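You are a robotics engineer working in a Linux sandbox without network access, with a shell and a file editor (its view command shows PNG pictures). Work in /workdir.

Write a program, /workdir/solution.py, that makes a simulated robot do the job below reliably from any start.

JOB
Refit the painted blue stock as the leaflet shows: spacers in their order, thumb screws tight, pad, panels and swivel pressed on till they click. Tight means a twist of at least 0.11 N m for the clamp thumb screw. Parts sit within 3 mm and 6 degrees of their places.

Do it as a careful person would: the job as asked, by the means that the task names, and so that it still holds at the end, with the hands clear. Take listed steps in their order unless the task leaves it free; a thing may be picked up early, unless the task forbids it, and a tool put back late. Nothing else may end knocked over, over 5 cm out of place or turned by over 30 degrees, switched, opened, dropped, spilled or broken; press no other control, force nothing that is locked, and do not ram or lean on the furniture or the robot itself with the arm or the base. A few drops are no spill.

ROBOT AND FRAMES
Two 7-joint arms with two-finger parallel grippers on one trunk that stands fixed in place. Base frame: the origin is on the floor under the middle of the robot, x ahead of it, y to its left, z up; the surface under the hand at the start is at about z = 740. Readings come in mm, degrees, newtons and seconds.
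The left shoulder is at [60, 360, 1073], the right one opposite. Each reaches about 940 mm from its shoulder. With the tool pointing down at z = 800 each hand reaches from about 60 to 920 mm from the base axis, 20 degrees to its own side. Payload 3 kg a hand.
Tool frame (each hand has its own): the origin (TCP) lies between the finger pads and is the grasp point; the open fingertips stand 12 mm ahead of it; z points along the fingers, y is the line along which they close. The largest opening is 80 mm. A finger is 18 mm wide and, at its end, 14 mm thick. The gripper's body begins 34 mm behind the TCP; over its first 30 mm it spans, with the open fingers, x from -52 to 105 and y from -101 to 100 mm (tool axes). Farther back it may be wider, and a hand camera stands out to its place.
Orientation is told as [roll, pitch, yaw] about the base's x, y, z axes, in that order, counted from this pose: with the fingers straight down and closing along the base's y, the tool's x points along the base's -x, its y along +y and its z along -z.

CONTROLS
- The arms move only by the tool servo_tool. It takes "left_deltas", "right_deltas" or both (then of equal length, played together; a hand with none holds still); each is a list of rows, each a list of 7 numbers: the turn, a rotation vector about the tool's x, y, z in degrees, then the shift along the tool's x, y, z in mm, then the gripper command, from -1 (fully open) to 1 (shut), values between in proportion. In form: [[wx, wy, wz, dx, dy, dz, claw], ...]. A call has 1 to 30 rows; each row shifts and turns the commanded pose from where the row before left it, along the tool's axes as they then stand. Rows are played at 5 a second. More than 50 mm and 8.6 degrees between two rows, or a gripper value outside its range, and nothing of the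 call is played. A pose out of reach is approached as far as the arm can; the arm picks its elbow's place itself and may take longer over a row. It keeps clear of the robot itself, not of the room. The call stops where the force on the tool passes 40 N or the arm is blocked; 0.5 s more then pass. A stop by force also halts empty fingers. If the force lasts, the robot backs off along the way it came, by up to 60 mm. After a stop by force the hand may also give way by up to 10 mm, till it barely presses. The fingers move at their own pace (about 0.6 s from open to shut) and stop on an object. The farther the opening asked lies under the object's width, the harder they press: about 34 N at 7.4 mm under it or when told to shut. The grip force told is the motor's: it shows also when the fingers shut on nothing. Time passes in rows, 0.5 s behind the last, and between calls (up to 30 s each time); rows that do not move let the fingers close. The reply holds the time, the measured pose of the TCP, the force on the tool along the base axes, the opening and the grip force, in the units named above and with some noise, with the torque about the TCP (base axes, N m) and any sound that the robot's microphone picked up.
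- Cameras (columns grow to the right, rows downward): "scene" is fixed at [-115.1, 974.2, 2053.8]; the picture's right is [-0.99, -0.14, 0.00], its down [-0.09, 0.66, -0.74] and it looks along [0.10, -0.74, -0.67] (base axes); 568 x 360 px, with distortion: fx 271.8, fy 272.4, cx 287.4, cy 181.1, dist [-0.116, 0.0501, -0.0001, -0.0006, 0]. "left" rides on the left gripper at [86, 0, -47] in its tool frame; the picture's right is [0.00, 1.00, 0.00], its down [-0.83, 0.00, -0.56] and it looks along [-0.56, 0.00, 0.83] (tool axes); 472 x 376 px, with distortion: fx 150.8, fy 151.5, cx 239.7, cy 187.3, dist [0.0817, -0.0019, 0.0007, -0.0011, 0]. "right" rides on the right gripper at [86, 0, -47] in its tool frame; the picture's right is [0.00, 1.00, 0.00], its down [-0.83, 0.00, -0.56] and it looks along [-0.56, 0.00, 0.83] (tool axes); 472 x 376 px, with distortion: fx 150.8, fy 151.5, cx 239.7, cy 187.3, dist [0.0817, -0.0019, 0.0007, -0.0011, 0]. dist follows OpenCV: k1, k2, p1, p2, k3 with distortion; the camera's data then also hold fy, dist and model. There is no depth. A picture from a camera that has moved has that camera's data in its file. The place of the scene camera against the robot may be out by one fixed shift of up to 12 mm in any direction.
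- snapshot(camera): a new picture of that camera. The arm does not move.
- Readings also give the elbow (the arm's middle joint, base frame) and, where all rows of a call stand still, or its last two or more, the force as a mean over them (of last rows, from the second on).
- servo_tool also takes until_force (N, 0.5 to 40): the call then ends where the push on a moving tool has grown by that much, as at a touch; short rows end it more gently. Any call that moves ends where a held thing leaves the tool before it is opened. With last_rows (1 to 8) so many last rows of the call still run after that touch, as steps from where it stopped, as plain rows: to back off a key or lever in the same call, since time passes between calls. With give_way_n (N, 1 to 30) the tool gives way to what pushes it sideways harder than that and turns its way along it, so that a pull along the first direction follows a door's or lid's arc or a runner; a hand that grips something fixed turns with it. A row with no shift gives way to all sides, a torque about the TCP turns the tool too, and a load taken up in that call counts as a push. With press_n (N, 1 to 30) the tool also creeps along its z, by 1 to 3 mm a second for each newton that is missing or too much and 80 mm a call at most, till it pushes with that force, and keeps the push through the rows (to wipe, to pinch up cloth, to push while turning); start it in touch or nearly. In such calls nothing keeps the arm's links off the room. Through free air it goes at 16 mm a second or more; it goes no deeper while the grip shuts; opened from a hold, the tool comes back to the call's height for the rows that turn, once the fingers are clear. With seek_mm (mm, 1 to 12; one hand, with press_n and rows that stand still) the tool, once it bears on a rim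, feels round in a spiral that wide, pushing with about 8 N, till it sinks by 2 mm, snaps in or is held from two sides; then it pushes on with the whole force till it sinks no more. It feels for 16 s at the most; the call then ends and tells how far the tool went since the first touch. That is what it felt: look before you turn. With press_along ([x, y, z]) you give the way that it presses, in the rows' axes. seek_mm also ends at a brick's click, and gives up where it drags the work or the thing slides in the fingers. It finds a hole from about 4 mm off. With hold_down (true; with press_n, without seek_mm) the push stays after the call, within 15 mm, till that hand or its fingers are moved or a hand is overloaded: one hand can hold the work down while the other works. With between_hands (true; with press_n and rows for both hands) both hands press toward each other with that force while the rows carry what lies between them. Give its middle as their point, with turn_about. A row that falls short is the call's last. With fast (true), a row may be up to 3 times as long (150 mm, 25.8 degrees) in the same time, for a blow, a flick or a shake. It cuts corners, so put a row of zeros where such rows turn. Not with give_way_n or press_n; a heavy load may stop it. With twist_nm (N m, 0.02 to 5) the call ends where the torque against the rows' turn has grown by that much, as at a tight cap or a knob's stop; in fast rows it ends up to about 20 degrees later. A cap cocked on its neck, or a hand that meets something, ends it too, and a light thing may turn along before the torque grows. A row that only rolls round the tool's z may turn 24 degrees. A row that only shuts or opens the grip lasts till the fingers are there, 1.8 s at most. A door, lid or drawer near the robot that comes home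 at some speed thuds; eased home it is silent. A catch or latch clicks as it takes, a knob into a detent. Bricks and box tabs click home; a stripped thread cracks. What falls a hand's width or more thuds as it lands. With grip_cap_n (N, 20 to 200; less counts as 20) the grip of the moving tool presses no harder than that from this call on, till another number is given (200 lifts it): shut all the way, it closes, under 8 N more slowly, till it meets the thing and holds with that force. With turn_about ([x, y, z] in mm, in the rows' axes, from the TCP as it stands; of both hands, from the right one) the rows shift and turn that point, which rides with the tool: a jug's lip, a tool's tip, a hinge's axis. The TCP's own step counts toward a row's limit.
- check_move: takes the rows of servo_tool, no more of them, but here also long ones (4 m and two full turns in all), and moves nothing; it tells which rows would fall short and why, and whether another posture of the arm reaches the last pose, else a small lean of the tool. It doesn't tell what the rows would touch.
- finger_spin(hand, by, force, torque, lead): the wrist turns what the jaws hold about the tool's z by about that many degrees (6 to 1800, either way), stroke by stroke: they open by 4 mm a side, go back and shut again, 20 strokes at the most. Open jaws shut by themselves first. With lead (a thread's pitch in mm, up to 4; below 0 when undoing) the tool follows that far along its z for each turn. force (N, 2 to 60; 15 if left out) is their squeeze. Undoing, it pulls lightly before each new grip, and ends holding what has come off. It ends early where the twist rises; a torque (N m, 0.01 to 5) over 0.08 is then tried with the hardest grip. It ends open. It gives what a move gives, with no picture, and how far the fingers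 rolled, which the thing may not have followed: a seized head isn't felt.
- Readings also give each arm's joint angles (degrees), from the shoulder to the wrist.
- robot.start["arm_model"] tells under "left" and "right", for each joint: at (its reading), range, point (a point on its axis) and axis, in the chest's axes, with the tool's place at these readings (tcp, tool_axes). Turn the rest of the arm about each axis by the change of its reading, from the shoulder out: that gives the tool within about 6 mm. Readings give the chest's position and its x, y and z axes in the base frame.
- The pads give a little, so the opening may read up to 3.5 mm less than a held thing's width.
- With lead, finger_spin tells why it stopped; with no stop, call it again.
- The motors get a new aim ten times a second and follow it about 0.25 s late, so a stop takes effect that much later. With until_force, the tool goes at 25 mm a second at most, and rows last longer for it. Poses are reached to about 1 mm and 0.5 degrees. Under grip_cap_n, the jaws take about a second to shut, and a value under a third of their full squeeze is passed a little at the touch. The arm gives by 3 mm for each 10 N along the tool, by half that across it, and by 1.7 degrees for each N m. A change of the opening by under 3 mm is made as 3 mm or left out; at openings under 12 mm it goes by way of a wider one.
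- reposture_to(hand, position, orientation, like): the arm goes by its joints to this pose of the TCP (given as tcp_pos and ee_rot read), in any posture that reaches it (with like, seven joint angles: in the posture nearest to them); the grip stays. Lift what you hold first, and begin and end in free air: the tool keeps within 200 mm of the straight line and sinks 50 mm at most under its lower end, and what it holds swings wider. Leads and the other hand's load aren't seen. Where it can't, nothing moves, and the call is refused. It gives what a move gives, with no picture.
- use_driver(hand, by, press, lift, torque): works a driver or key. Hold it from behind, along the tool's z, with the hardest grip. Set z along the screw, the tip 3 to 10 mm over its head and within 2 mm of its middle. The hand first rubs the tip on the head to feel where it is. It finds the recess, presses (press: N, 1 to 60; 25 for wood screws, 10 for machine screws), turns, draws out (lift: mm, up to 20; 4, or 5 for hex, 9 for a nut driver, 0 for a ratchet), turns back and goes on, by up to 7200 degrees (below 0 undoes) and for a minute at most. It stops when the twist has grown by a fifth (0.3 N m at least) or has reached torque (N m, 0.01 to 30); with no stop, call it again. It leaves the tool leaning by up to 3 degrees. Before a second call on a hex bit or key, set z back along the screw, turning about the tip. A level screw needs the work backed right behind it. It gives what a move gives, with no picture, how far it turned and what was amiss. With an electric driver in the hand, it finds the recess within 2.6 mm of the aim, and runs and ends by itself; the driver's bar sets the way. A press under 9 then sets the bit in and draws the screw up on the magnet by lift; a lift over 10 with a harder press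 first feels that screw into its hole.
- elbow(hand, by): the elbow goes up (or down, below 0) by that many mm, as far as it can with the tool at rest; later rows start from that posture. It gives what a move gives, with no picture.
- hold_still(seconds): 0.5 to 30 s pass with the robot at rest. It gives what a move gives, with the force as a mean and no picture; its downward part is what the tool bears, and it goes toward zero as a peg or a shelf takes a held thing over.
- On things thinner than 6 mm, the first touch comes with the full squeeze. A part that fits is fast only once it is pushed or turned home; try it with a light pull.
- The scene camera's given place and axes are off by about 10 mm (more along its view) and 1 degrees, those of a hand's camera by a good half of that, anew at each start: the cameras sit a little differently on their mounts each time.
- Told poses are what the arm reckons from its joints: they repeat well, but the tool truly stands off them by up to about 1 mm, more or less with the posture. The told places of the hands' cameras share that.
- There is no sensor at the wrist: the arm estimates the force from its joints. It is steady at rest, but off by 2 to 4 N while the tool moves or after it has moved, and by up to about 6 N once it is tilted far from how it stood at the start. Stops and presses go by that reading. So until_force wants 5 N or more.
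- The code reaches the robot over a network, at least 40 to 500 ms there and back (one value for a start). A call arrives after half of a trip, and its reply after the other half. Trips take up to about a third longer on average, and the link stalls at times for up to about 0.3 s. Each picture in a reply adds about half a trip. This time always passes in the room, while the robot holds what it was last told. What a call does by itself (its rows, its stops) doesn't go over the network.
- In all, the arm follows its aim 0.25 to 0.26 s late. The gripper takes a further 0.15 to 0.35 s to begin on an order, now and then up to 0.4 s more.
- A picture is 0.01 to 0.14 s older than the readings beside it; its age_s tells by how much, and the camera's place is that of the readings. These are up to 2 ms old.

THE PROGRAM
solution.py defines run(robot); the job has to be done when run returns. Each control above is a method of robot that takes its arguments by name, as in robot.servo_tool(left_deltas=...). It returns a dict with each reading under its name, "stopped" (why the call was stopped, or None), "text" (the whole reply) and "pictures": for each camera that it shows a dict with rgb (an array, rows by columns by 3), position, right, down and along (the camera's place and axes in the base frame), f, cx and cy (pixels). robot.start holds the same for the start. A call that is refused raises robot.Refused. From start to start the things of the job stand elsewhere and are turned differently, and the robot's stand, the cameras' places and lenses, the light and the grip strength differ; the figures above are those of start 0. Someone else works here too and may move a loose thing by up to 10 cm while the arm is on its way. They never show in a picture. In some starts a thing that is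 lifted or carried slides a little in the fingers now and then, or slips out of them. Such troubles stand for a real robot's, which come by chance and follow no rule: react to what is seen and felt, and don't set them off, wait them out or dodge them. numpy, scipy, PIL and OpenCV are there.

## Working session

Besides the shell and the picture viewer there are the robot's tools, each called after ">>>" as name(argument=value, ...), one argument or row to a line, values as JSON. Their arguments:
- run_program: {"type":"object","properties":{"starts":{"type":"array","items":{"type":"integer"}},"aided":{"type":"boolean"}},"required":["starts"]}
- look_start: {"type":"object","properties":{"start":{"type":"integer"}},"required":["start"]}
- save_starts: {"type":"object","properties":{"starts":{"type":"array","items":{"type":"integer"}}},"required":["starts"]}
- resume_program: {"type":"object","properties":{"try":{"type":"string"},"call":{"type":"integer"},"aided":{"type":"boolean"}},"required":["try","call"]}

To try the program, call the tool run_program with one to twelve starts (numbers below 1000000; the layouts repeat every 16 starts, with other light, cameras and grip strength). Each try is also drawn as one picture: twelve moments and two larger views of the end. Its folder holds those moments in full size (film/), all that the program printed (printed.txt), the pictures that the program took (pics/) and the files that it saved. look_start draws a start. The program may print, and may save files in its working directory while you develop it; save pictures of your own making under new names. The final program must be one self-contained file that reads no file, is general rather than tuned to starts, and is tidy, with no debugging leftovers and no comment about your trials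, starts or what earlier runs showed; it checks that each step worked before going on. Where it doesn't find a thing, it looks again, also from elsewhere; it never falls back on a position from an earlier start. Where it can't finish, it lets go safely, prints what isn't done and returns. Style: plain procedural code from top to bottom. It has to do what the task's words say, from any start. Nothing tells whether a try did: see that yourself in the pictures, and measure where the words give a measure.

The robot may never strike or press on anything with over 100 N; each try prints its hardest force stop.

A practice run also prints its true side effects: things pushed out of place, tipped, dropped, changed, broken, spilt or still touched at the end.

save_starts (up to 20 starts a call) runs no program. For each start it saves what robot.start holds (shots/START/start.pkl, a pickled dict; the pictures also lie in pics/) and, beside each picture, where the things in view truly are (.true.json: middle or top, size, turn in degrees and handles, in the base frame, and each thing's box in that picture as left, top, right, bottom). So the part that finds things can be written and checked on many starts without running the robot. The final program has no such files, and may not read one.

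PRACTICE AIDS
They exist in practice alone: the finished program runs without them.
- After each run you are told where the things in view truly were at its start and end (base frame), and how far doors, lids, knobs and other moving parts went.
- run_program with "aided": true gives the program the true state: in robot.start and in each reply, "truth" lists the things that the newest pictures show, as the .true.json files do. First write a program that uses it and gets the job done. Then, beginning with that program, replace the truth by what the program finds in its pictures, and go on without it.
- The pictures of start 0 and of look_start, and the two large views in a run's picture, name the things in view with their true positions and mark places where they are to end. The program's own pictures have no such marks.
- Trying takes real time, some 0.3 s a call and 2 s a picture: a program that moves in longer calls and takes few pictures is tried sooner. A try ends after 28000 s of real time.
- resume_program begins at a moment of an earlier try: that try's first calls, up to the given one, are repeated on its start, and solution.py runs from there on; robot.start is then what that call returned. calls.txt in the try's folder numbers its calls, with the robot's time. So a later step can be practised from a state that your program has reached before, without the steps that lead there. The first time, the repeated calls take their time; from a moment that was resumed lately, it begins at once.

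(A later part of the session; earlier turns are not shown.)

```bash
cd /workdir && cat src/d_shapes* src/e_scene*
```

```text
# ---------------------------------------------------------------- shapes
# A part's axes are those of the stock once the part is seated. Its "tint" is the least of some mixes of
# red, green, blue and a constant, the colours taken against the board's beige; in it the part is bright.
# A grip is a closing axis, a place for the TCP, the width there and a cost.

def box(x, y, z):
    return np.array([(a, b, c) for a in x for b in y for c in z], float)


def skin(x, y, z, spacing):
    """Points on the faces of a box."""
    grids = [np.linspace(low, high, math.ceil((high - low) / spacing) + 1) for low, high in (x, y, z)]
    points = box(*grids)
    return points[(np.isin(points[:, 0], x) | np.isin(points[:, 1], y) | np.isin(points[:, 2], z))]


def slab(length, width, radius, layers):
    """Convex body over a rounded rectangle; layers are pairs of height and inset."""
    arc = np.radians(np.linspace(0, 90, 5))
    return np.vstack([np.c_[sx * (length / 2 - radius + (radius - inset) * np.cos(arc)),
                            sy * (width / 2 - radius + (radius - inset) * np.sin(arc)), np.full(5, z)]
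                      for z, inset in layers for sx in (-1, 1) for sy in (-1, 1)])


def rod(start, end, radius):
    start, end = vec(*start), vec(*end)
    way = unit(end - start)
    across = unit(np.cross(way, X if abs(way[0]) < 0.7 else Y))
    ring = [radius * turn(way * angle) @ across for angle in range(0, 360, 24)]
    return np.vstack([start + ring, end + ring])


def prism(corners, low, high):
    return np.array([(x, y, z) for x, y in corners for z in (low, high)], float)


def shape_of(pieces, tint, contrast=0.15, unseen=(), **more):
    points = np.vstack([*pieces, *unseen])
    return dict(pieces=pieces, tint=tint, contrast=contrast, points=points,
                hull=skin(*zip(points.min(0), points.max(0)), 9), **more)


TABLE, BOARD, AXIS, TOP = 740.0, 752.0, 785.0, 804.0
COOL = ((-1.05, 0.0, 0.85, 0.0),)
DARK = ((-1.05, 0.0, 0.42, 0.21), (0.9, 0.0, -0.7, 0.03))
STEEL = ((-1.05, 0.0, 0.85, 0.0), (0.9, 0.0, -0.7, 0.1))
ON_EDGE = turn(90 * X)

OUTLINE = np.array([
    (68.4, -166.7), (-64.9, -166.9), (-64.8, -142.2), (-45.1, -138.8), (-45.1, -10.5), (-61.6, -6.9), (-60.3, 30.3),
    (-56.1, 33.7), (-25.2, 29.6), (-7.4, 40.7), (-4.9, 48.9), (-6.4, 64.9), (-12.5, 70.9), (-46.4, 85.1),
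    (-67.3, 114.5), (-68.5, 166.6), (-36.2, 166.4), (-33.3, 137.7), (-6.3, 123.5), (56.1, 128.0), (61.7, 123.4),
    (59.1, 68.7), (47.5, 41.8)])
BUTT, COMB, ROD_TIPS, ROD_MIDDLE = -167.5, -45.7, -205.0, 1.8
STOCK = shape_of(
    [prism(OUTLINE[list(corners)], -19, 19) for corners in
     ((0, 1, 2, 3), (0, 3, 4, 8, 9, 22), (4, 5, 6, 7, 8), (9, 10, 11, 12, 18, 19, 20, 21, 22), (12, 13, 14, 17, 18),
      (14, 15, 16, 17))] + [rod((ROD_MIDDLE + x, BUTT, 0), (ROD_MIDDLE + x, ROD_TIPS, 0), 3) for x in (-37.5, 37.5)],
    COOL, 0.25, outline=np.c_[OUTLINE, np.full(len(OUTLINE), 18.5)])


def plate(width, layers, tint, contrast, colour, seat, home):
    grips = [(Y, (x, 0, 20), width - 0.8, abs(x) / 3) for x in (0, -20, 20)]
    return shape_of([slab(134, 38.5, 15, layers) @ ON_EDGE], tint, contrast, kind="plate", colour=colour, grips=grips,
                    angles=(0, 0), spins=[], seat=(ROD_MIDDLE, seat, 0), clear=-25 * Y, thickness=width,
                    home=(9, home, 771.5))


def thumb_screw(y):
    pieces = [slab(25.6, 25.6, 12.8, ((-5.8, 0), (3.8, 0), (5.8, 2))),
              rod((0, 0, -6), (0, 0, -14), 6.2), rod((0, 0, -14), (0, 0, -30.8), 2.7)]
    by_rim = [(turn(yaw * Z) @ Y, (0, 0, 0), 25.5, min(abs(yaw), 20) / 4) for yaw in (0, 8, -8, 16, -16, 60, -60)]
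    by_faces = [(Z, (0, 0, 0), 11, 0), (turn(-23 * Y) @ Z, (1.5, 0, -3.6), 11, 1)]
    return shape_of(pieces, DARK, kind="screw", colour="dark", angles=(-8, 53), seat=(-25.7, y, 35.7), clear=5.5 * Z,
                    grips=by_rim + by_faces, spins=[turn(yaw * Z) for yaw in range(30, 360, 30)], rest=turn(-67 * Y))


SPACER = ((-3.8, 0), (3.8, 0))
SPACERS = ("white spacer", "grey spacer", "orange spacer")
SCREWS = ("first thumb screw", "second thumb screw")
PARTS = {
    SPACERS[0]: dict(plate(8, SPACER, ((-0.4, 0.0, 0.9, 0.0),), 0.15, "white", BUTT - 4, -407),
                     lit=box((-52, 52), (-3, 3), (19,))),
    SPACERS[1]: plate(8, SPACER, COOL, 0.1, "grey", BUTT - 12, -302),
    SPACERS[2]: plate(8, SPACER, ((1.05, -0.96, -0.25, 0.0),), 0.15, "orange", BUTT - 20, -354.5),
    "recoil pad": plate(25.5, ((-12.6, 3), (-8.6, 0), (12.6, 0)), DARK, 0.15, "dark", BUTT - 37, -460.5),
    "cheek rest": shape_of(
        [np.vstack([box((x,), (-59.5, 59.5), (-z, z)) for x, z in ((16, 17.7), (0, 17.7), (-12.3, 11.5), (-14.5, 2))]),
         rod((16, -39, 0), (63.3, -39, 0), 3.9), rod((16, 39, 0), (63.3, 39, 0), 3.9)],
        COOL, unseen=[box((0, 16), (-59, 59), (-19, 19))], kind="cheek", colour="blue", angles=(0, 0),
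        grips=[(X, (0.75, y, 4), 30.6, abs(y) / 3) for y in (0, -15, 15)],
        spins=[], seat=(COMB - 16, -74.5, 0), clear=-35 * X),
    SCREWS[0]: thumb_screw(-35.5),
    SCREWS[1]: thumb_screw(-113.5),
    "rubber panel": shape_of(
        [slab(58, 38, 12, ((0, 3), (3, 0), (9, 0), (12.2, 3)))], DARK, unseen=[box((-20, 20), (-3, 3), (-8,))],
        kind="panel", colour="dark", thickness=12, angles=(-30, 30),
        grips=[(X, (0, y, 12), 56.5, abs(y) / 2) for y in (0, -8, 8)] + [(Y, (x, 0, 12), 37, 3 + abs(x) / 4) for x in (0, -13, 13)],
        spins=[turn(180 * Z)], seat=(24.0, 98.4, 19), clear=3.5 * Z),
    "carbon panel": shape_of(
        [slab(32, 110, 7.5, ((3.5, 0), (7.8, 0), (9.2, 1.5)))], DARK,
        unseen=[box((-3, 3), (-38, 38), (-8,)), box((-16, 16), (-55, 55), (0,))], kind="panel", colour="dark",
        thickness=9, angles=(-23, 23), grips=[(X, (0, y, 11.5), 31, abs(y) / 6) for y in (0, -15, 15, -30, 30)],
        spins=[turn(180 * Z)], seat=(24.3, -47.5, 19), clear=3.5 * Z),
    "swivel": shape_of(
        [rod((0, 0, 5), (0, 0, 7.2), 7), rod((0, -14.5, 25), (0, 14.5, 25), 1.9)], STEEL, 0.1,
        unseen=[rod((0, 0, -15.5), (0, 0, 5), 5), box((-2, 2), (-19, 19), (12, 22))], kind="swivel", colour="grey",
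        angles=(0, 0), grips=[(turn(facet * Z) @ X, (0, 0, 8.5), 12.8, 0) for facet in (11.25, -11.25)],
        spins=[turn(180 * Z)], seat=(32.3, -144.4, 25.5), clear=0 * Z, home=(-157, 202.5, 779.5))}

# How each part looks after it has fallen over: the tilts to try, its height then, and the grips for taking it up.
# Such a grip is a closing axis, the way of the fingers, a place for the TCP and the width there.
LOOP = [(0, y * side, z) for side in (1, -1) for y, z in ((6, 3), (17.3, 9), (17.3, 21.5), (14, 25))[::side]]
OVER = [turn(180 * Y)]
FALLEN = {
    **{name: dict(PARTS[name], tilts=[turn(tilt * X) for tilt in (90, 72, 108)], height=4, lit=PARTS[name]["pieces"][0],
                  grips=[(Z, -Y, (x, 9.5, 0), 38) for x in (-45, 45)]) for name in SPACERS},
    **{name: dict(PARTS[name], tilts=OVER, height=6,
                  grips=[(turn(yaw * Z) @ Y, Z, (0, 0, -21), 12) for yaw in range(0, 180, 30)]) for name in SCREWS},
    "cheek rest": dict(PARTS["cheek rest"], core=PARTS["cheek rest"]["pieces"][:1], height=15.5,
                       grips=[(Y, -X, (48, y, 0), 7.5) for y in (-39, 39)],
                       tilts=[turn(yaw * Z) @ turn(-tilt * Y) for tilt in (90, 122) for yaw in (0, 180)]),
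    "rubber panel": dict(PARTS["rubber panel"], tilts=OVER, height=12,
                         grips=[(Y, Z, (x, 0, -1.3), 37) for x in (0, -14, 14)] + [(X, Z, (0, 0, -1.3), 56.5)]),
    "carbon panel": dict(PARTS["carbon panel"], tilts=OVER, height=9,
                         grips=[(X, Z, (0, y, -4.3), 31) for y in (-36, -18, 18, 36)]),
    "swivel": dict(PARTS["swivel"], play="rolling", height=7, tilts=[turn(yaw * Z) @ turn(80 * Y) for yaw in range(0, 360, 30)],
                   pieces=[rod((0, 0, -5.5), (0, 0, 7.2), 6.5), rod((0, 0, -15.5), (0, 0, -5.5), 3.4),
                           *(rod(a, b, 1.7) for a, b in zip(LOOP, LOOP[1:]))],
                   grips=[(turn(yaw * Z) @ Y, turn(yaw * Z) @ X, (-9.5, 0, 0) @ turn(-yaw * Z) - 17 * Z, 6.8)
                          for yaw in (0, -25, 25)])}

WORK_BOARD = box((-200, 108), (-502, 356), (TABLE, BOARD))
FIXTURES = [box((-172, -142), (182, 337), (BOARD, 772)), box((-72, -21), (266, 288), (BOARD, 764)),
            box((43, 64), (227, 328), (BOARD, 764)), box((-111, -99), (-393, -291), (BOARD, 764))]
FIXTURES += [box((-36, 54), (y - 13, y + 13), (BOARD, 764)) for y in (-302, -354.5, -407)]
PEGS = [rod((x, y, BOARD), (x, y, 788), 7.5)
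        for x, y in ((-70, 14), (-77, 152), (-53, 174), (34, 133), (70, 97), (73, -140))]
NEIGHBOUR = [box((14, 330), (376, 700), (TABLE, 753)), box((60, 330), (425, 700), (TABLE, 800)),
             box((200, 330), (385, 700), (TABLE, 920))]
LEAFLET = [box((8 * i, 260), (-222, 222), (TABLE, TABLE + 11 * i + 6)) for i in range(25)]

GRIPPER_ROW = 335
CAMERA, SIGHT = vec(86, 0, -47), vec(-0.562, 0, 0.827)
FINGER = np.vstack([skin((-9, 9), (0, 14), (-3, 12.5), 4.7), skin((-10, 10), (0, 21), (-15, -9), 7),
                    skin((-13, 13), (0, 33), (-35, -25), 9)])
HAND_BODY = np.vstack([skin((-32, 32), (-101, 101), (-70, -33), 10), skin((-56, -25), (-18, 18), (-80, -43), 10),
                       skin((31, 108), (-18, 18), (-83, -33), 10), skin((-45, 45), (-90, 50), (-230, -110), 25)])


def finger_pieces(jaws):
    """The fingers as the hand's camera sees them."""
    tip = box((-9, 9), (0, 14), (-12, 12.5))
    link = np.vstack([box((-10, 10), (0, 17), (-8,)), box((-16, 16), (0, 45), (-35,))])
    return [(piece + Y * jaws / 2) * vec(1, side, 1) for piece in (tip, link) for side in (-1, 1)]


def hand_points(*openings):
    fingers = np.vstack([FINGER + Y * jaws / 2 for jaws in openings])
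    return np.vstack([fingers, fingers * vec(1, -1, 1), HAND_BODY])


# ---------------------------------------------------------------- finding things in pictures

CORNER, EXTENT = vec(-330, -660), vec(780, 1280)
TABLE_FRONT, TABLE_END = -240.0, -578.0
GOOD = 0.2
PLAY = {"screw": vec(6, 6, 5, 15, 15, 15), "panel": vec(6, 6, 5, 15, 15, 15), "cheek": vec(6, 6, 3, 1.5, 4, 8),
        "swivel": vec(6, 6, 3, 1.5, 4, 8), "plate": vec(6, 6, 3, 0.3, 4, 8),
        "on the rods": vec(0.2, 6, 0.2, 0.1, 0.1, 0.3), "rolling": vec(6, 6, 4, 10, 10, 15)}


def bench(p, R=np.eye(3)):
    """Pose in the base frame of a pose in the bench frame."""
    return chain(S["bench"], (np.asarray(p, float), R))


def on_bench(points):
    return at(inverse(S["bench"]), points)


def seat(name):
    return chain(S["stock"], (vec(*PARTS[name]["seat"]), np.eye(3)))


def grid(height, cell):
    """Points of a level grid over the bench; its rows run along y."""
    rows, columns = np.indices((EXTENT[::-1] / cell).astype(int))
    return np.dstack([CORNER[0] + cell * columns, CORNER[1] + cell * rows, np.full(rows.shape, height)])


def from_the_edge(p):
    """How far a point lies inside the board's edges."""
    place = on_bench(p)
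    return min(*(place - WORK_BOARD.min(0))[:2], *(WORK_BOARD.max(0) - place)[:2])


def floor_under(p):
    return BOARD if from_the_edge(p) > 0 else TABLE


def likeness(view, colour):
    """How much each pixel looks like this colour, from 0 to 1."""
    if colour not in view["maps"]:
        red, green, blue = np.moveaxis(view["rgb"] / S["white"][view["camera"]], -1, 0)
        warmth = (red - blue) / (red + blue + 0.1)
        ramps = {"blue": [(-warmth - 0.15) / 0.15],
                 "dark": [(0.9 - red) / 0.2, (0.01 - warmth) / 0.06, (warmth + 0.4) / 0.1],
                 "grey": [(0.0 - warmth) / 0.06, (warmth + 0.4) / 0.1, (1.3 - red) / 0.2],
                 "white": [(blue - 0.9) / 0.2, (0.01 - warmth) / 0.04, (warmth + 0.3) / 0.1],
                 "paper": [(0.11 - warmth) / 0.08],
                 "orange": [((red - green) / (red + green + 0.1) - 0.17) / 0.08]}[colour]
        view["maps"][colour] = np.prod(np.clip(ramps, 0, 1), axis=0).astype(np.float32)
    return view["maps"][colour]


def laid_out(view, colour, plane, mask):
    """A colour's likeness on the points of a plane, and where the picture shows them."""
    uv = project(view, plane)
    seen = sample(mask, uv, 1) == 0
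    return sample(likeness(view, colour), uv) * seen, seen


def match(image, pieces, turns, cell):
    """For each cell, the best agreement of the image with the pieces' footprint, and the index of its turn."""
    size = int((np.linalg.norm(np.vstack(pieces), axis=1).max() + 16) / cell)
    scores = []
    for R in turns:
        inside = np.zeros((2 * size + 1, 2 * size + 1), np.uint8)
        for piece in pieces:
            hull = cv2.convexHull(((piece @ R.T)[:, :2] / cell + size).astype(np.float32))
            cv2.fillConvexPoly(inside, np.round(hull * 8).astype(np.int32), 1, shift=3)
        distance = cv2.distanceTransform(1 - inside, cv2.DIST_L2, 3) * cell
        ring = (distance > 6) & (distance < 15)
        kernel = (inside / inside.sum() - 0.8 * ring / ring.sum()).astype(np.float32)
        scores.append(cv2.filter2D(image.astype(np.float32), -1, kernel, borderType=cv2.BORDER_CONSTANT))
    return np.max(scores, 0), np.argmax(scores, 0)


def spot_stock(views):
    """Rough pose of the stock from pictures of the whole table, and how well it matched."""
    plane = grid(TOP - 8, 4.0) + 560 * X
    turns = [turn(yaw * Z) for yaw in range(-30, 31, 5)]
    best = (None, 0.0)
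    for view in views:
        score, which = match(laid_out(view, "blue", plane, covered(view))[0], STOCK["pieces"][:-2], turns, 4.0)
        cell = np.unravel_index(score.argmax(), score.shape)
        if score[cell] > best[1]:
            best = (vec(*plane[cell][:2], AXIS), turns[which[cell]]), score[cell]
    return best


def board_colour(views):
    strip = at(S["bench"], box(np.arange(-195, -85, 5), np.arange(-490, 350, 5), (BOARD,)))
    colours = []
    for view in views:
        uv = project(view, strip)
        colours.append(sample(view["rgb"], uv)[0][sample(covered(view), uv, 1)[0] == 0])
    return np.median(np.vstack(colours), axis=0)


def spot_leaflet(views):
    """Pose of the middle of the leaning leaflet's foot, and how well it matched."""
    plane = grid(TABLE, 4.0)
    paper, seen = np.sum([laid_out(view, "paper", at(S["bench"], plane), covered(view, standing()))
                          for view in views], axis=0)
    turns = [turn(yaw * Z) for yaw in np.arange(-27, 27.1, 1.5)]
    score, which = match(paper / np.maximum(seen, 1) * (plane[..., 0] > 116), [box((-4, 20), (-210, 210), (0,))], turns, 4.0)
    score *= (plane[..., 0] < 280) & (abs(plane[..., 1] + 50) < 220)
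    cell = np.unravel_index(score.argmax(), score.shape)
    return bench(vec(plane[cell][0] - 12, plane[cell][1], 0), turns[which[cell]]), score[cell]


def on_stock(name, pose):
    """Whether a part in this pose is on its way into its seat, or in it."""
    x, y, z = at(inverse(seat(name)), pose[0])
    return {"plate": abs(x) < 6 and -36 < y < 4 and abs(z) < 4, "cheek": -42 < x < 4 and abs(y) < 5 and abs(z) < 8,
            }.get(PARTS[name]["kind"], math.hypot(x, y) < 4 and -4 < z < 9)


def has_fallen(name, pose):
    """Whether a part in this pose lies on its face or its back, where no grip suits its seat."""
    return name in FALLEN and pose[1][2, 2] < (-0.6 if name in SCREWS else 0.6)


def looks(name, pose):
    return FALLEN[name] if has_fallen(name, pose) else PARTS[name]


def standing(*left_out):
    """The stock, its pegs and all parts that lie somewhere, as (shape, pose) pairs."""
    parts = [(PARTS[name], pose) for name, pose in S["poses"].items() if name not in left_out]
    return [(STOCK, S["stock"]), (dict(pieces=PEGS), S["bench"]), *parts]


def masks_for(name, pose, views):
    """What hides a part or could be taken for it. The stock does neither to a part that sits on its top."""
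    things = standing(name)[int(pose[0][2] > TOP - 4):]
    return [covered(view, things) for view in views]


def usual_tilts(name):
    kind = PARTS[name]["kind"]
    if kind == "screw":
        return [turn(yaw * Z) @ turn(80 * Y) for yaw in range(0, 360, 40)]
    tilts = {"cheek": [(0, 0, 0), (0, 0, 180)],
             "panel": [(0, 0, 0), (20, 0, 0), (-20, 0, 0), (0, 20, 0), (0, -20, 0)]}.get(kind, [(0, 0, 0)])
    return [turn(vec(*tilt)) for tilt in tilts]


def open_ground(name, plane, on_top):
    """The points of a grid at which to look for a part: over the stock, or else on the free bench."""
    x, y = plane[..., 0], plane[..., 1]
    if on_top:
        return (abs(x) < 80) & (abs(y + 25) < 200)
    leaflet = at(inverse(S["leaflet"]), at(S["bench"], plane))
    bare = (x > TABLE_FRONT) & (y > TABLE_END) & (y < 480) & ((y < 415) | (x < 50)) & (x < 260)
    bare &= (leaflet[..., 0] < 0) | (abs(leaflet[..., 1]) > 215)
    return bare & (x < WORK_BOARD[:, 0].max()) if PARTS[name]["colour"] in ("white", "grey") else bare


def candidates(name, views, fallen, on_top):
    """Likely places of a part, from matching its footprint with each picture laid onto the bench: for each, the poses to try."""
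    shape = FALLEN[name] if fallen else PARTS[name]
    tilts = shape["tilts"] if fallen else usual_tilts(name)
    rise = shape["height"] if fallen else 19 if shape["kind"] in ("cheek", "plate") else 12
    footprint = shape["pieces"][0] @ tilts[0].T if fallen else shape["pieces"][0]
    turns = [turn(yaw * Z) for yaw in ((0,) if name in SCREWS else range(-84, 90, 12))]
    plane, found = grid(TOP + 10 if on_top else BOARD + min(rise + 4, 13), 3.0), []
    ground = open_ground(name, plane, on_top)
    for view in views:
        camera = on_bench(eye(view)[0])
        steep = np.linalg.norm(plane - camera, axis=2) < 1.5 * (camera[2] - plane[..., 2]) + 30
        image = laid_out(view, shape["colour"], at(S["bench"], plane), covered(view, standing(name)[on_top:]))[0] * ground
        score, which = match(image, [footprint], turns, 3.0)
        for cell in map(tuple, np.argwhere((score > 0.3) & (score == cv2.dilate(score, np.ones((11, 11), np.uint8))) & steep)):
            ray = plane[cell] - camera
            height = (TOP if on_top else floor_under(at(S["bench"], plane[cell]))) + rise
            found.append((score[cell], bench(camera + ray * (height - camera[2]) / ray[2], turns[which[cell]])))
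    poses = []
    for _, pose in sorted(found, key=lambda entry: -entry[0]):
        if all(np.linalg.norm(pose[0] - known[0]) > 18 for known in poses):
            poses.append(pose)
    return [[(p, R @ tilt) for tilt in tilts] for p, R in poses[:4]]


def agreement(shape, pose, views, masks):
    """Share of the silhouette that has the part's colour, less what spills over round it; None if it is hidden."""
    inside, around = [], []
    for view, hidden in zip(views, masks):
        body = paint(view, np.zeros_like(hidden), [shape.get("lit", shape["pieces"][0])], pose)
        whole = paint(view, np.zeros_like(hidden), shape["pieces"], pose)
        ring = cv2.dilate(whole, np.ones((9, 9), np.uint8)) > cv2.dilate(whole, np.ones((5, 5), np.uint8))
        inside.append(likeness(view, shape["colour"])[(hidden == 0) & (body > 0)])
        around.append(likeness(view, shape["colour"])[(hidden == 0) & ring])
    inside, around = np.concatenate(inside), np.concatenate(around)
    return inside.mean() - 0.7 * around.mean() if min(len(inside), len(around)) > 30 else None


def supported(name, pose, heights):
    """Whether a part could rest in this pose: neither sunk into the bench nor hanging in the air."""
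    points = at(pose, PARTS[name]["points"])
    sunk = max(floor_under(p) - p[2] for p in points[np.argsort(points[:, 2])[:8]])
    askew = PARTS[name]["kind"] == "panel" and -0.97 < pose[1][2, 2] < 0
    return on_stock(name, pose) or (sunk < 6 and not askew and clearance(heights, pose, PARTS[name]["hull"]) < 5)


def best_fit(name, guesses, views):
    """Fits a part from each guess. Returns the best pose and its score."""
    def remoteness(view):
        return np.linalg.norm(eye(view)[0] - place) + 1000.0 * sample(covered(view), project(view, [place]), 1)[0, 0]

    def scored(guess, reaches):
        pose, support = fit(shape, guess, near, masks, play, reaches)
        return pose, support * (agreement(shape, pose, near, masks) or 0) * (1 if supported(name, pose, heights) else 0.5)

    shape, place, heights = looks(name, guesses[0]), guesses[0][0], widened(height_map(name), 4)
    near = sorted(views, key=remoteness)[:3]
    near = near[:2] + [view for view in near[2:] if remoteness(view) < 300]
    masks = masks_for(name, guesses[0], near)
    on_rods = name in SPACERS and on_stock(name, guesses[0])
    play = PLAY["on the rods" if on_rods else shape.get("play", shape["kind"])]
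    if "core" in shape:
        core = dict(shape, pieces=shape["core"])
        guesses = [fit(core, guess, near, masks, vec(6, 6, 1, 0.2, 0.2, 8), (14, 10, 6))[0] for guess in guesses]
    rough = sorted((scored(guess, (7, 5, 4, 2.5)) for guess in guesses), key=lambda result: -result[1])
    return max((scored(pose, (3, 2, 1.5)) for pose, _ in rough[:3]), key=lambda result: result[1])


def recognise(name, views):
    """The best pose for a part in these pictures, and its score. After a mishap it may lie any way, even on the stock."""
    upset = name in S["upset"] and name in FALLEN
    ways = (False, True) if upset else (False,)
    levels = ways if PARTS[name]["kind"] in ("screw", "panel", "swivel") else (False,)
    results = [best_fit(name, guesses, views)
               for fallen, on_top in itertools.product(ways, levels) for guesses in candidates(name, views, fallen, on_top)]
    return max(results, key=lambda result: result[1], default=(None, 0.0))
```

```bash
cd /workdir && cat src/f_plan*
```

```text
# ---------------------------------------------------------------- keeping clear

CELL = 2.0
LOOSE_TOP = 791.0
WRIST_RANGE = (-195.0, 100.0)
ELBOW_UP = [-20.0, -17.0, 0.0, 149.0, 0.0, 48.0, -20.0]
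REACH, STEEPEST, UPPER_ARM, FOREARM = 808.0, 54.0, 326.6, 392.8
BUTT_ZONE = box((-200, 125), (-268, -160), (BOARD,))
COMB_ZONE = box((-240, -40), (-150, 0), (BOARD,))


def enter(heights, piece):
    """Raises a height map to the top of a convex piece given in the bench frame."""
    hull = cv2.convexHull(((piece[:, :2] - CORNER) / CELL).astype(np.float32))
    layer = cv2.fillConvexPoly(np.zeros_like(heights), np.round(hull * 8).astype(np.int32), piece[:, 2].max(), shift=3)
    np.maximum(heights, layer, out=heights)


def height_map(*left_out):
    heights = np.full((EXTENT[::-1] / CELL).astype(int), TABLE, np.float32)
    fixed = [(dict(pieces=[WORK_BOARD, *FIXTURES, *NEIGHBOUR]), S["bench"]), (dict(pieces=LEAFLET), S["leaflet"])]
    for shape, pose in fixed + standing(*left_out):
        for piece in shape["pieces"]:
            enter(heights, on_bench(at(pose, piece)))
    return heights


def widened(heights, margin):
    size = 2 * round(margin / CELL) + 1
    return cv2.dilate(heights, cv2.getStructuringElement(cv2.MORPH_ELLIPSE, (size, size)))


def margin_maps(*left_out):
    """Height maps from roomy to tight, each with the cost of needing it."""
    heights = height_map(*left_out)
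    return [(widened(heights, 8), 0.0), (widened(heights, 4), 3.0), (widened(heights, 2), 7.0), (heights, 14.0)]


def under(heights, pose, points):
    """The map's values under points that ride on a pose, and the points' own heights."""
    local = at(chain(inverse(S["bench"]), pose), points)
    cells = np.clip(np.round((local[:, :2] - CORNER) / CELL), 0, EXTENT / CELL - 1).astype(int)
    return heights[cells[:, 1], cells[:, 0]], local[:, 2]


def clearance(heights, pose, points):
    below, own = under(heights, pose, points)
    return (own - below).min()


def from_shoulder(hand, pose):
    return at(pose, vec(0, 0, -215)) - vec(60, 360 * SIDE[hand], 1073)


def wrist_angle(hand, pose, yaw):
    """Rough reading of the last joint for a pose whose yaw is counted without wrapping."""
    return SIDE[hand] * (yaw - heading(from_shoulder(hand, pose)))


def unwrapped_yaw(hand, pose, near=np.mean(WRIST_RANGE)):
    yaw = lean_and_yaw(pose[1])[1]
    return min((yaw - 360, yaw, yaw + 360), key=lambda y: abs(wrist_angle(hand, pose, y) - near))


def wrist_bend(hand, pose):
    """Reading of the sixth joint with the arm in the plane of the tool's z, and the wrist's distance from the shoulder."""
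    flange = from_shoulder(hand, pose)
    along = flange @ pose[1][:, 2] + 8
    across = math.sqrt(max(flange @ flange - (along - 8) ** 2, 0)) - 88
    span = math.hypot(along, across)
    corner = math.acos(np.clip((FOREARM ** 2 + span ** 2 - UPPER_ARM ** 2) / (2 * FOREARM * span), -1, 1))
    return math.degrees(math.atan2(across, along) - corner) - 12.1, span


def strain(hand, pose):
    """Cost of a tool pose for the arm: infinite where it is likely out of reach."""
    lean = math.degrees(math.acos(np.clip(-pose[1][2, 2], -1, 1)))
    reach = np.linalg.norm(from_shoulder(hand, pose))
    bend, span = wrist_bend(hand, pose)
    if lean > STEEPEST or reach > REACH or bend < -26 or span < 225:
        return math.inf
    wrist = wrist_angle(hand, pose, unwrapped_yaw(hand, pose))
    spare = min(wrist - WRIST_RANGE[0], WRIST_RANGE[1] - wrist)
    if spare < 0:
        return math.inf
    return lean / 12 + max(0, reach - 760) / 10 + max(0, 60 - spare) / 15 + max(0, -bend) / 6


def awkwardness(maps, hand, pose, points):
    """Cost of a tool pose among the things on the bench: infinite where the hand does not fit."""
    cost = strain(hand, pose)
    if cost == math.inf or clearance(maps[-1][0], pose, points) < 0.7:
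        return math.inf
    cost += 12 * sum(np.linalg.norm(pose[0] - p) < 10 and np.abs(np.diag(R.T @ pose[1])).min() > 0.97 for p, R in S["failures"])
    return cost + next(extra for heights, extra in maps if clearance(heights, pose, points) >= 0.7)


def route(hand, start, yaw, end):
    """Poses from start, whose unwrapped yaw is given, to end, with the wrist turning its free way."""
    turned = unwrapped_yaw(hand, end) - yaw
    leans = lean_and_yaw(start[1])[0], lean_and_yaw(end[1])[0]
    count = max(1, math.ceil(abs(turned) / 40))
    return [(start[0] + share * (end[0] - start[0]),
             upright(yaw + share * turned, *(leans[0] + share * (leans[1] - leans[0]))[:2]))
            for share in np.arange(count + 1) / count]


def present_yaw(hand):
    return unwrapped_yaw(hand, S["command"][hand], S["reply"][hand + "_joint angles"][6])


def free_height(hand, poses, jaws):
    """Height of the TCP at which the hand and its load pass over everything along these poses."""
    heights = np.maximum(widened(height_map(), 14), LOOSE_TOP)
    points = hand_points(jaws, S["jaws"][hand])
    if hand in S["held"]:
        name, held = S["held"][hand][:2]
        points = np.vstack([points, at(held, PARTS[name]["hull"])])
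    between = list(poses)
    for a, b in zip(poses, poses[1:]):
        count = math.ceil(np.linalg.norm(b[0] - a[0]) / 20) + 3
        between += [(a[0] + (b[0] - a[0]) * i / count, turn(angle_of(b[1] @ a[1].T) * i / count) @ a[1]) for i in range(count)]
    return max(pose[0][2] + 12 - clearance(heights, pose, points) for pose in between)


def raised(pose, height):
    return vec(*pose[0][:2], max(pose[0][2], height)), pose[1]


def reachable(hand, poses):
    """Asks the robot whether the arm can visit these poses in turn, coming from above."""
    path, yaw = [S["command"][hand]], present_yaw(hand)
    for pose in poses:
        path += route(hand, raised(path[-1], 860), yaw, raised(pose, 860)) + [pose]
        yaw = unwrapped_yaw(hand, pose)
    rows = [r for a, b in zip(path, path[1:]) for r in rows_between(hand, a, b, 300.0, 60.0)]
    return S["robot"].check_move(**{hand + "_deltas": rows[:30]})["text"].startswith("every row")


def travel(hand, p, R, jaws=None):
    """Goes through the free air over the bench to a pose, or to the lowest safe place above it."""
    end = (np.asarray(p, float), R)
    jaws = S["jaws"][hand] if jaws is None else jaws
    pace = 25.0 if hand in S["held"] else 45.0
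    across = route(hand, S["command"][hand], present_yaw(hand), end)
    height = free_height(hand, across, jaws)
    across, end = [raised(pose, height) for pose in across], raised(end, free_height(hand, [end], jaws))
    stopped = across[0][0][2] > tool(hand)[0][2] + 2 and move(hand, across[0][0], S["command"][hand][1], step=pace)
    stopped = stopped or move(hand, across[-1][0], R, jaws, pace, via=across[1:-1])
    if not stopped and np.linalg.norm(tool(hand)[0] - end[0]) > 2:
        stopped = move(hand, *end, step=pace)
    if stopped:
        check_grip(hand)
        raise Trouble("the %s arm was stopped on its way" % hand)
    if np.linalg.norm(tool(hand)[0] - end[0]) > 4 or np.linalg.norm(angle_of(R.T @ tool(hand)[1])) > 3:
        raise Trouble("the %s arm does not reach" % hand)


def lower(hand, p, R, jaws=None):
    """Travels to above a pose and sinks to it, ready to stop at a touch."""
    travel(hand, p, R, jaws)
    if settle(hand, p, R, guard=9, step=5):
        raise Trouble("the %s hand met something on its way down" % hand)


def twist(hand):
    """How far the upper arm is turned round. It wanders over many moves, and brings the elbow near the trunk."""
    return abs(S["reply"][hand + "_joint angles"][2])


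def park(hand):
    """Takes a hand to its own side, with the elbow up. An arm that is too wound up for that goes by its joints."""
    place = [450.0, 500.0 * SIDE[hand], 1000.0]
    if np.linalg.norm(tool(hand)[0] - place) > 10:
        with contextlib.suppress(Trouble):
            travel(hand, place, upright())
    if np.linalg.norm(tool(hand)[0] - place) > 10:
        take_pose_as_aim(hand)
        shift(hand, max(0.0, 980 - tool(hand)[0][2]) * Z, step=20)
    elif twist(hand) < 15:
        return
    with contextlib.suppress(S["robot"].Refused):
        call("reposture_to", hand=hand, position=place, orientation=[0.0, 0.0, 0.0], like=ELBOW_UP)
    take_pose_as_aim(hand)
    if np.linalg.norm(tool(hand)[0] - place) > 10:
        raise Trouble("the %s arm does not get out of the way" % hand)


def take_over(hand):
    """Gives one hand the bench to itself."""
    park(other(hand))
    if twist(hand) > 70:
        park(hand)


# ---------------------------------------------------------------- choosing grips

def twins(name, pose):
    """The poses in which a symmetric part looks the same."""
    return [pose] + [(pose[0], pose[1] @ spin) for spin in PARTS[name]["spins"]]


def grasps(name):
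    """Ways to hold a part: the tool's pose in the part's axes, the hand's points, a cost, and whether it suits the seat."""
    shape = PARTS[name]
    if "grasps" not in shape:
        shape["grasps"] = []
        screw = shape["kind"] == "screw"
        cants = (0, -7, 7, -14, 14) if shape["kind"] == "panel" else (0,)
        angles = np.arange(-180, 180, 7.5) if screw else np.arange(-45, 46, 7.5)
        spares = (19, 12) if shape["kind"] in ("plate", "cheek") else (14, 8)
        for (across, centre, width, cost), spare in itertools.product(shape["grips"], spares):
            points, by_faces = hand_points(width + spare, width), across[2] > 0.5
            down, backs = (np.cross(across, Y), (19.5,)) if by_faces else (-Z, (-2, 0, 2, 4, 6))
            for side, angle, cant, back in itertools.product((1, -1), angles, cants, backs):
                y = side * across
                z = turn(-angle * y) @ down
                R = np.c_[np.cross(y, z), y, z] @ turn(cant * X)
                pose = (centre - back * R[:, 2], R)
                shallow = back + width / 2 * math.sin(math.radians(abs(cant)))
                risk = 0 if screw else abs(angle) / 6 + 3 * max(0, shallow - 4)
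                if (screw or shallow <= 6) and at(inverse(pose), shape["points"])[:, 2].min() > -31:
                    shape["grasps"].append(dict(
                        pose=pose, width=width, jaws=width + spare, points=points, cant=cant,
                        cost=cost + abs(back) + abs(cant) / 2 + risk + 1.5 * (spares[0] - spare),
                        final=shape["angles"][0] <= angle <= shape["angles"][1] and abs(cant) < 10 and not by_faces))
    return shape["grasps"]


def ranked(maps, hand, pose, choices, extra=lambda grasp: 0.0):
    """The grasps that can be taken on a part in this pose, as (cost, grasp), the cheapest first."""
    costs = []
    for grasp in choices:
        tool_pose = chain(pose, grasp["pose"])
        if abs(tool_pose[1][2, 1]) < 0.5 and tool_pose[1][2, 2] < -0.5:
            cost = grasp["cost"] + awkwardness(maps, hand, tool_pose, grasp["points"])
            costs.append((cost + extra(grasp) if cost < math.inf else cost, grasp))
    return sorted((entry for entry in costs if entry[0] < math.inf), key=lambda entry: entry[0])


def deliveries(maps, hand, name, grip_pose, points):
    """For a part held thus, the tool poses that put it into its seat, as (cost, pose), the cheapest first."""
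    costs = []
    for p, R in twins(name, seat(name)):
        tool_pose = chain((p, R), grip_pose)
        letting_go = tool_pose[0] + S["stock"][1] @ PARTS[name]["clear"], tool_pose[1]
        costs.append((awkwardness(maps, hand, letting_go, points), tool_pose))
    return sorted((entry for entry in costs if entry[0] < math.inf), key=lambda entry: entry[0])


def final_grasps(maps, hand, name):
    """The grasps with which a part can be put into its seat, each with the best tool pose there."""
    found = [(grasp, deliveries(maps, hand, name, grasp["pose"], grasp["points"])) for grasp in grasps(name) if grasp["final"]]
    return [dict(grasp, cost=grasp["cost"] + ways[0][0], delivery=ways[0][1]) for grasp, ways in found if ways]


def direct_grasp(hand, name):
    maps, pose = margin_maps(name), S["poses"][name]
    for cost, grasp in ranked(maps, hand, pose, final_grasps(maps, hand, name))[:12]:
        if reachable(hand, [chain(pose, grasp["pose"]), grasp["delivery"]]):
            return grasp
    return None


def free_floor(heights, name):
    """For each cell, how far it is from anything but bare board outside the zones where the hands have yet to work."""
    taken = heights.copy()
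    for zone in zones_to_keep(name):
        enter(taken, zone + Z)
    return cv2.distanceTransform((taken == BOARD).astype(np.uint8), cv2.DIST_L2, 3) * CELL


def zones_to_keep(name):
    butt = [BUTT_ZONE] if "recoil pad" not in S["done"] else []
    return butt + ([COMB_ZONE] if name != "cheek rest" and SCREWS[1] not in S["done"] else [])


def relocation(hand, name, away):
    """A grasp and a free place on the board from which the part can be taken straight to its seat."""
    shape, pose = PARTS[name], S["poses"][name]
    maps = margin_maps(name)
    first = [dict(grasp, cost=cost) for cost, grasp in ranked(maps, hand, pose, grasps(name))[:60]]
    second, floor = final_grasps(margin_maps(*loose()), hand, name), free_floor(maps[-1][0], name)
    rest = shape.get("rest", np.eye(3))
    height = BOARD - (shape["points"] @ rest.T)[:, 2].min()
    places = []
    for x, y, yaw in itertools.product(range(-180, 100, 20), range(-480, 350, 25), range(0, 360, 45)):
        place = bench(vec(x, y, height), turn(yaw * Z) @ rest)
        distance = np.linalg.norm(place[0] - pose[0])
        may_roll_off = shape["kind"] == "screw" and from_the_edge(place[0]) < 30
        if distance >= away and not may_roll_off and under(floor, place, shape["hull"])[0].min() > 8:
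            places.append(((distance + np.linalg.norm(place[0] - seat(name)[0])) / 80, place))
    plans = []
    for cost, place in sorted(places, key=lambda entry: entry[0])[:300 if first else 0]:
        onward = ranked(maps, hand, place, second)
        for there, grasp in ranked(maps, hand, place, first)[:1] if onward else ():
            plans.append((cost + there + onward[0][0], grasp, place))
        if len(plans) >= 40:
            break
    for _, grasp, place in sorted(plans, key=lambda plan: plan[0])[:12]:
        if reachable(hand, [chain(pose, grasp["pose"]), chain(place, grasp["pose"])]):
            return grasp, place
    return None


def on_its_lugs(name, pose):
    """The pose that a panel which has tipped onto a long edge has once it is level again; else the pose itself."""
    p, R = pose
    foot = p - 8 * R[:, 2]
    tipped = name == "carbon panel" and abs(R[2, 0]) > 0.25 and foot[2] < floor_under(foot) + 3
    return (vec(foot[0], foot[1], floor_under(foot) + 8), turn(heading(R[:, 0]) * Z)) if tipped else pose


def cramped(maps, name, pose):
    return clearance(maps[2][0], pose, PARTS[name]["points"]) < -3


def cheapest_stroke(hand, plans):
    """Of (cost, tool pose, shift, the part's pose afterwards), the cheapest that the arm can do, without its cost."""
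    for _, pose, by, after in sorted((plan for plan in plans if plan[0] < math.inf), key=lambda plan: plan[0])[:12]:
        if reachable(hand, [pose, (pose[0] + by, pose[1])]):
            return pose, by, after
    return None


def levelling_stroke(hand, name):
    """A slanting stroke of the shut fingertips that presses a tipped panel's raised edge down."""
    maps, normal = margin_maps(name), S["poses"][name][1][:, 2]
    level = on_its_lugs(name, S["poses"][name])
    if normal @ level[1][:, 2] > 0.99 or cramped(maps, name, level) or not ranked(maps, hand, level, grasps(name)):
        return None
    uphill = -unit(normal * vec(1, 1, 0))
    end, by = level[0] + 6 * uphill + 20.2 * Z, 18 * uphill - 10 * Z
    turns = [upright(heading(uphill) + yaw) for yaw in range(0, 360, 90)]
    return cheapest_stroke(hand, [(awkwardness(maps, hand, (end, R), hand_points(0)), (end - by, R), by, level) for R in turns])


def free_run(heights, name, way):
    """The lengths, in steps of 10 mm, by which a part can slide along a way without running into anything."""
    (p, R), hull, lengths = S["poses"][name], PARTS[name]["hull"], []
    allowed = np.maximum(*under(heights, (p, R), hull)) + 1
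    for length in range(10, 260, 10):
        x, y, _ = on_bench(p + length * way)
        if (under(heights, (p + length * way, R), hull)[0] > allowed).any() or min(x - TABLE_FRONT, y - TABLE_END) < 40:
            break
        lengths.append(length)
    return lengths


def pushing_stroke(hand, name):
    """A level stroke of the shut fingertips that pushes a part to where the fingers can get at it, or further still."""
    def prospect(by):
        after = on_its_lugs(name, (p + by, R))
        onward = ranked(maps[:2], hand, after, grasps(name)[::3])
        return onward[0][0] / 4 + 20 * cramped(maps, name, after) if onward else math.inf

    (p, R), maps, plans = S["poses"][name], margin_maps(name), []
    lenient = cv2.erode(maps[-1][0], np.ones((3, 3), np.uint8))
    for angle in range(0, 360, 15):
        way = S["bench"][1] @ turn(angle * Z) @ X
        lengths = free_run(lenient, name, way)
        enough = next((length for length in lengths[:2] + lengths[2::3] if prospect(length * way) < math.inf), None)
        if enough is None:
            continue
        oblique = abs(math.sin(math.radians(2 * (heading(way) - heading(R[:, 0]))))) * (name not in SCREWS)
        costs = {length: prospect(length * way) + 35 * oblique + enough / 15 - (length - enough) / 5
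                 for length in lengths if -30 < length - enough <= 30}
        for cost, pose, run in pushers(maps, hand, at((p, R), PARTS[name]["pieces"][0]), way, max(costs) + 10):
            more, length = min(((costs[length], length) for length in costs if length < run), default=(math.inf, 0))
            plans.append((cost + more, pose, (length + 10) * way, (p + length * way, R)))
    return cheapest_stroke(hand, plans)


def pushers(maps, hand, body, way, most):
    """Tool poses with the shut fingertips low behind a body, as (cost, pose, how far they can go along a way)."""
    points, middle, found = hand_points(0), body.mean(0), []
    along = (body - middle) @ way
    behind, rear = middle + (along.min() - 5) * way, body[along < along.min() + 2]
    highest = min(max(middle[2], rear[:, 2].mean() - 3), body[:, 2].max() - 4)
    for yaw, skew, roll, pitch in itertools.product(range(0, 360, 90), (0, 14, -14), (0, 12, -12), (0, 7, 11, -7, -16)):
        R = upright(heading(way) + yaw + skew, roll, pitch)
        tips = points[points[:, 2] > 14.5 - np.ptp(body[:, 2])] @ R.T
        for aside in (0, 6, -6):
            p = behind + aside * np.cross(way, Z) - (tips @ way).max() * way - 10 * R[:, 2]
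            p[2] = highest - tips[:, 2].min()
            rooms = (clearance(maps[-1][0], (p + length * way, R), points) - 1.5 for length in range(0, most + 1, 10))
            rooms = list(itertools.takewhile(lambda room: room > 0, rooms))
            if len(rooms) > 2:
                low, run = p - min(rooms) * Z, 10 * (len(rooms) - 1)
                cost = max(awkwardness(maps, hand, (low + share * run * way, R), points) for share in (0, 0.5, 1))
                found.append((cost + abs(aside) / 2 + abs(skew) / 3, (low, R), run))
    return found
```

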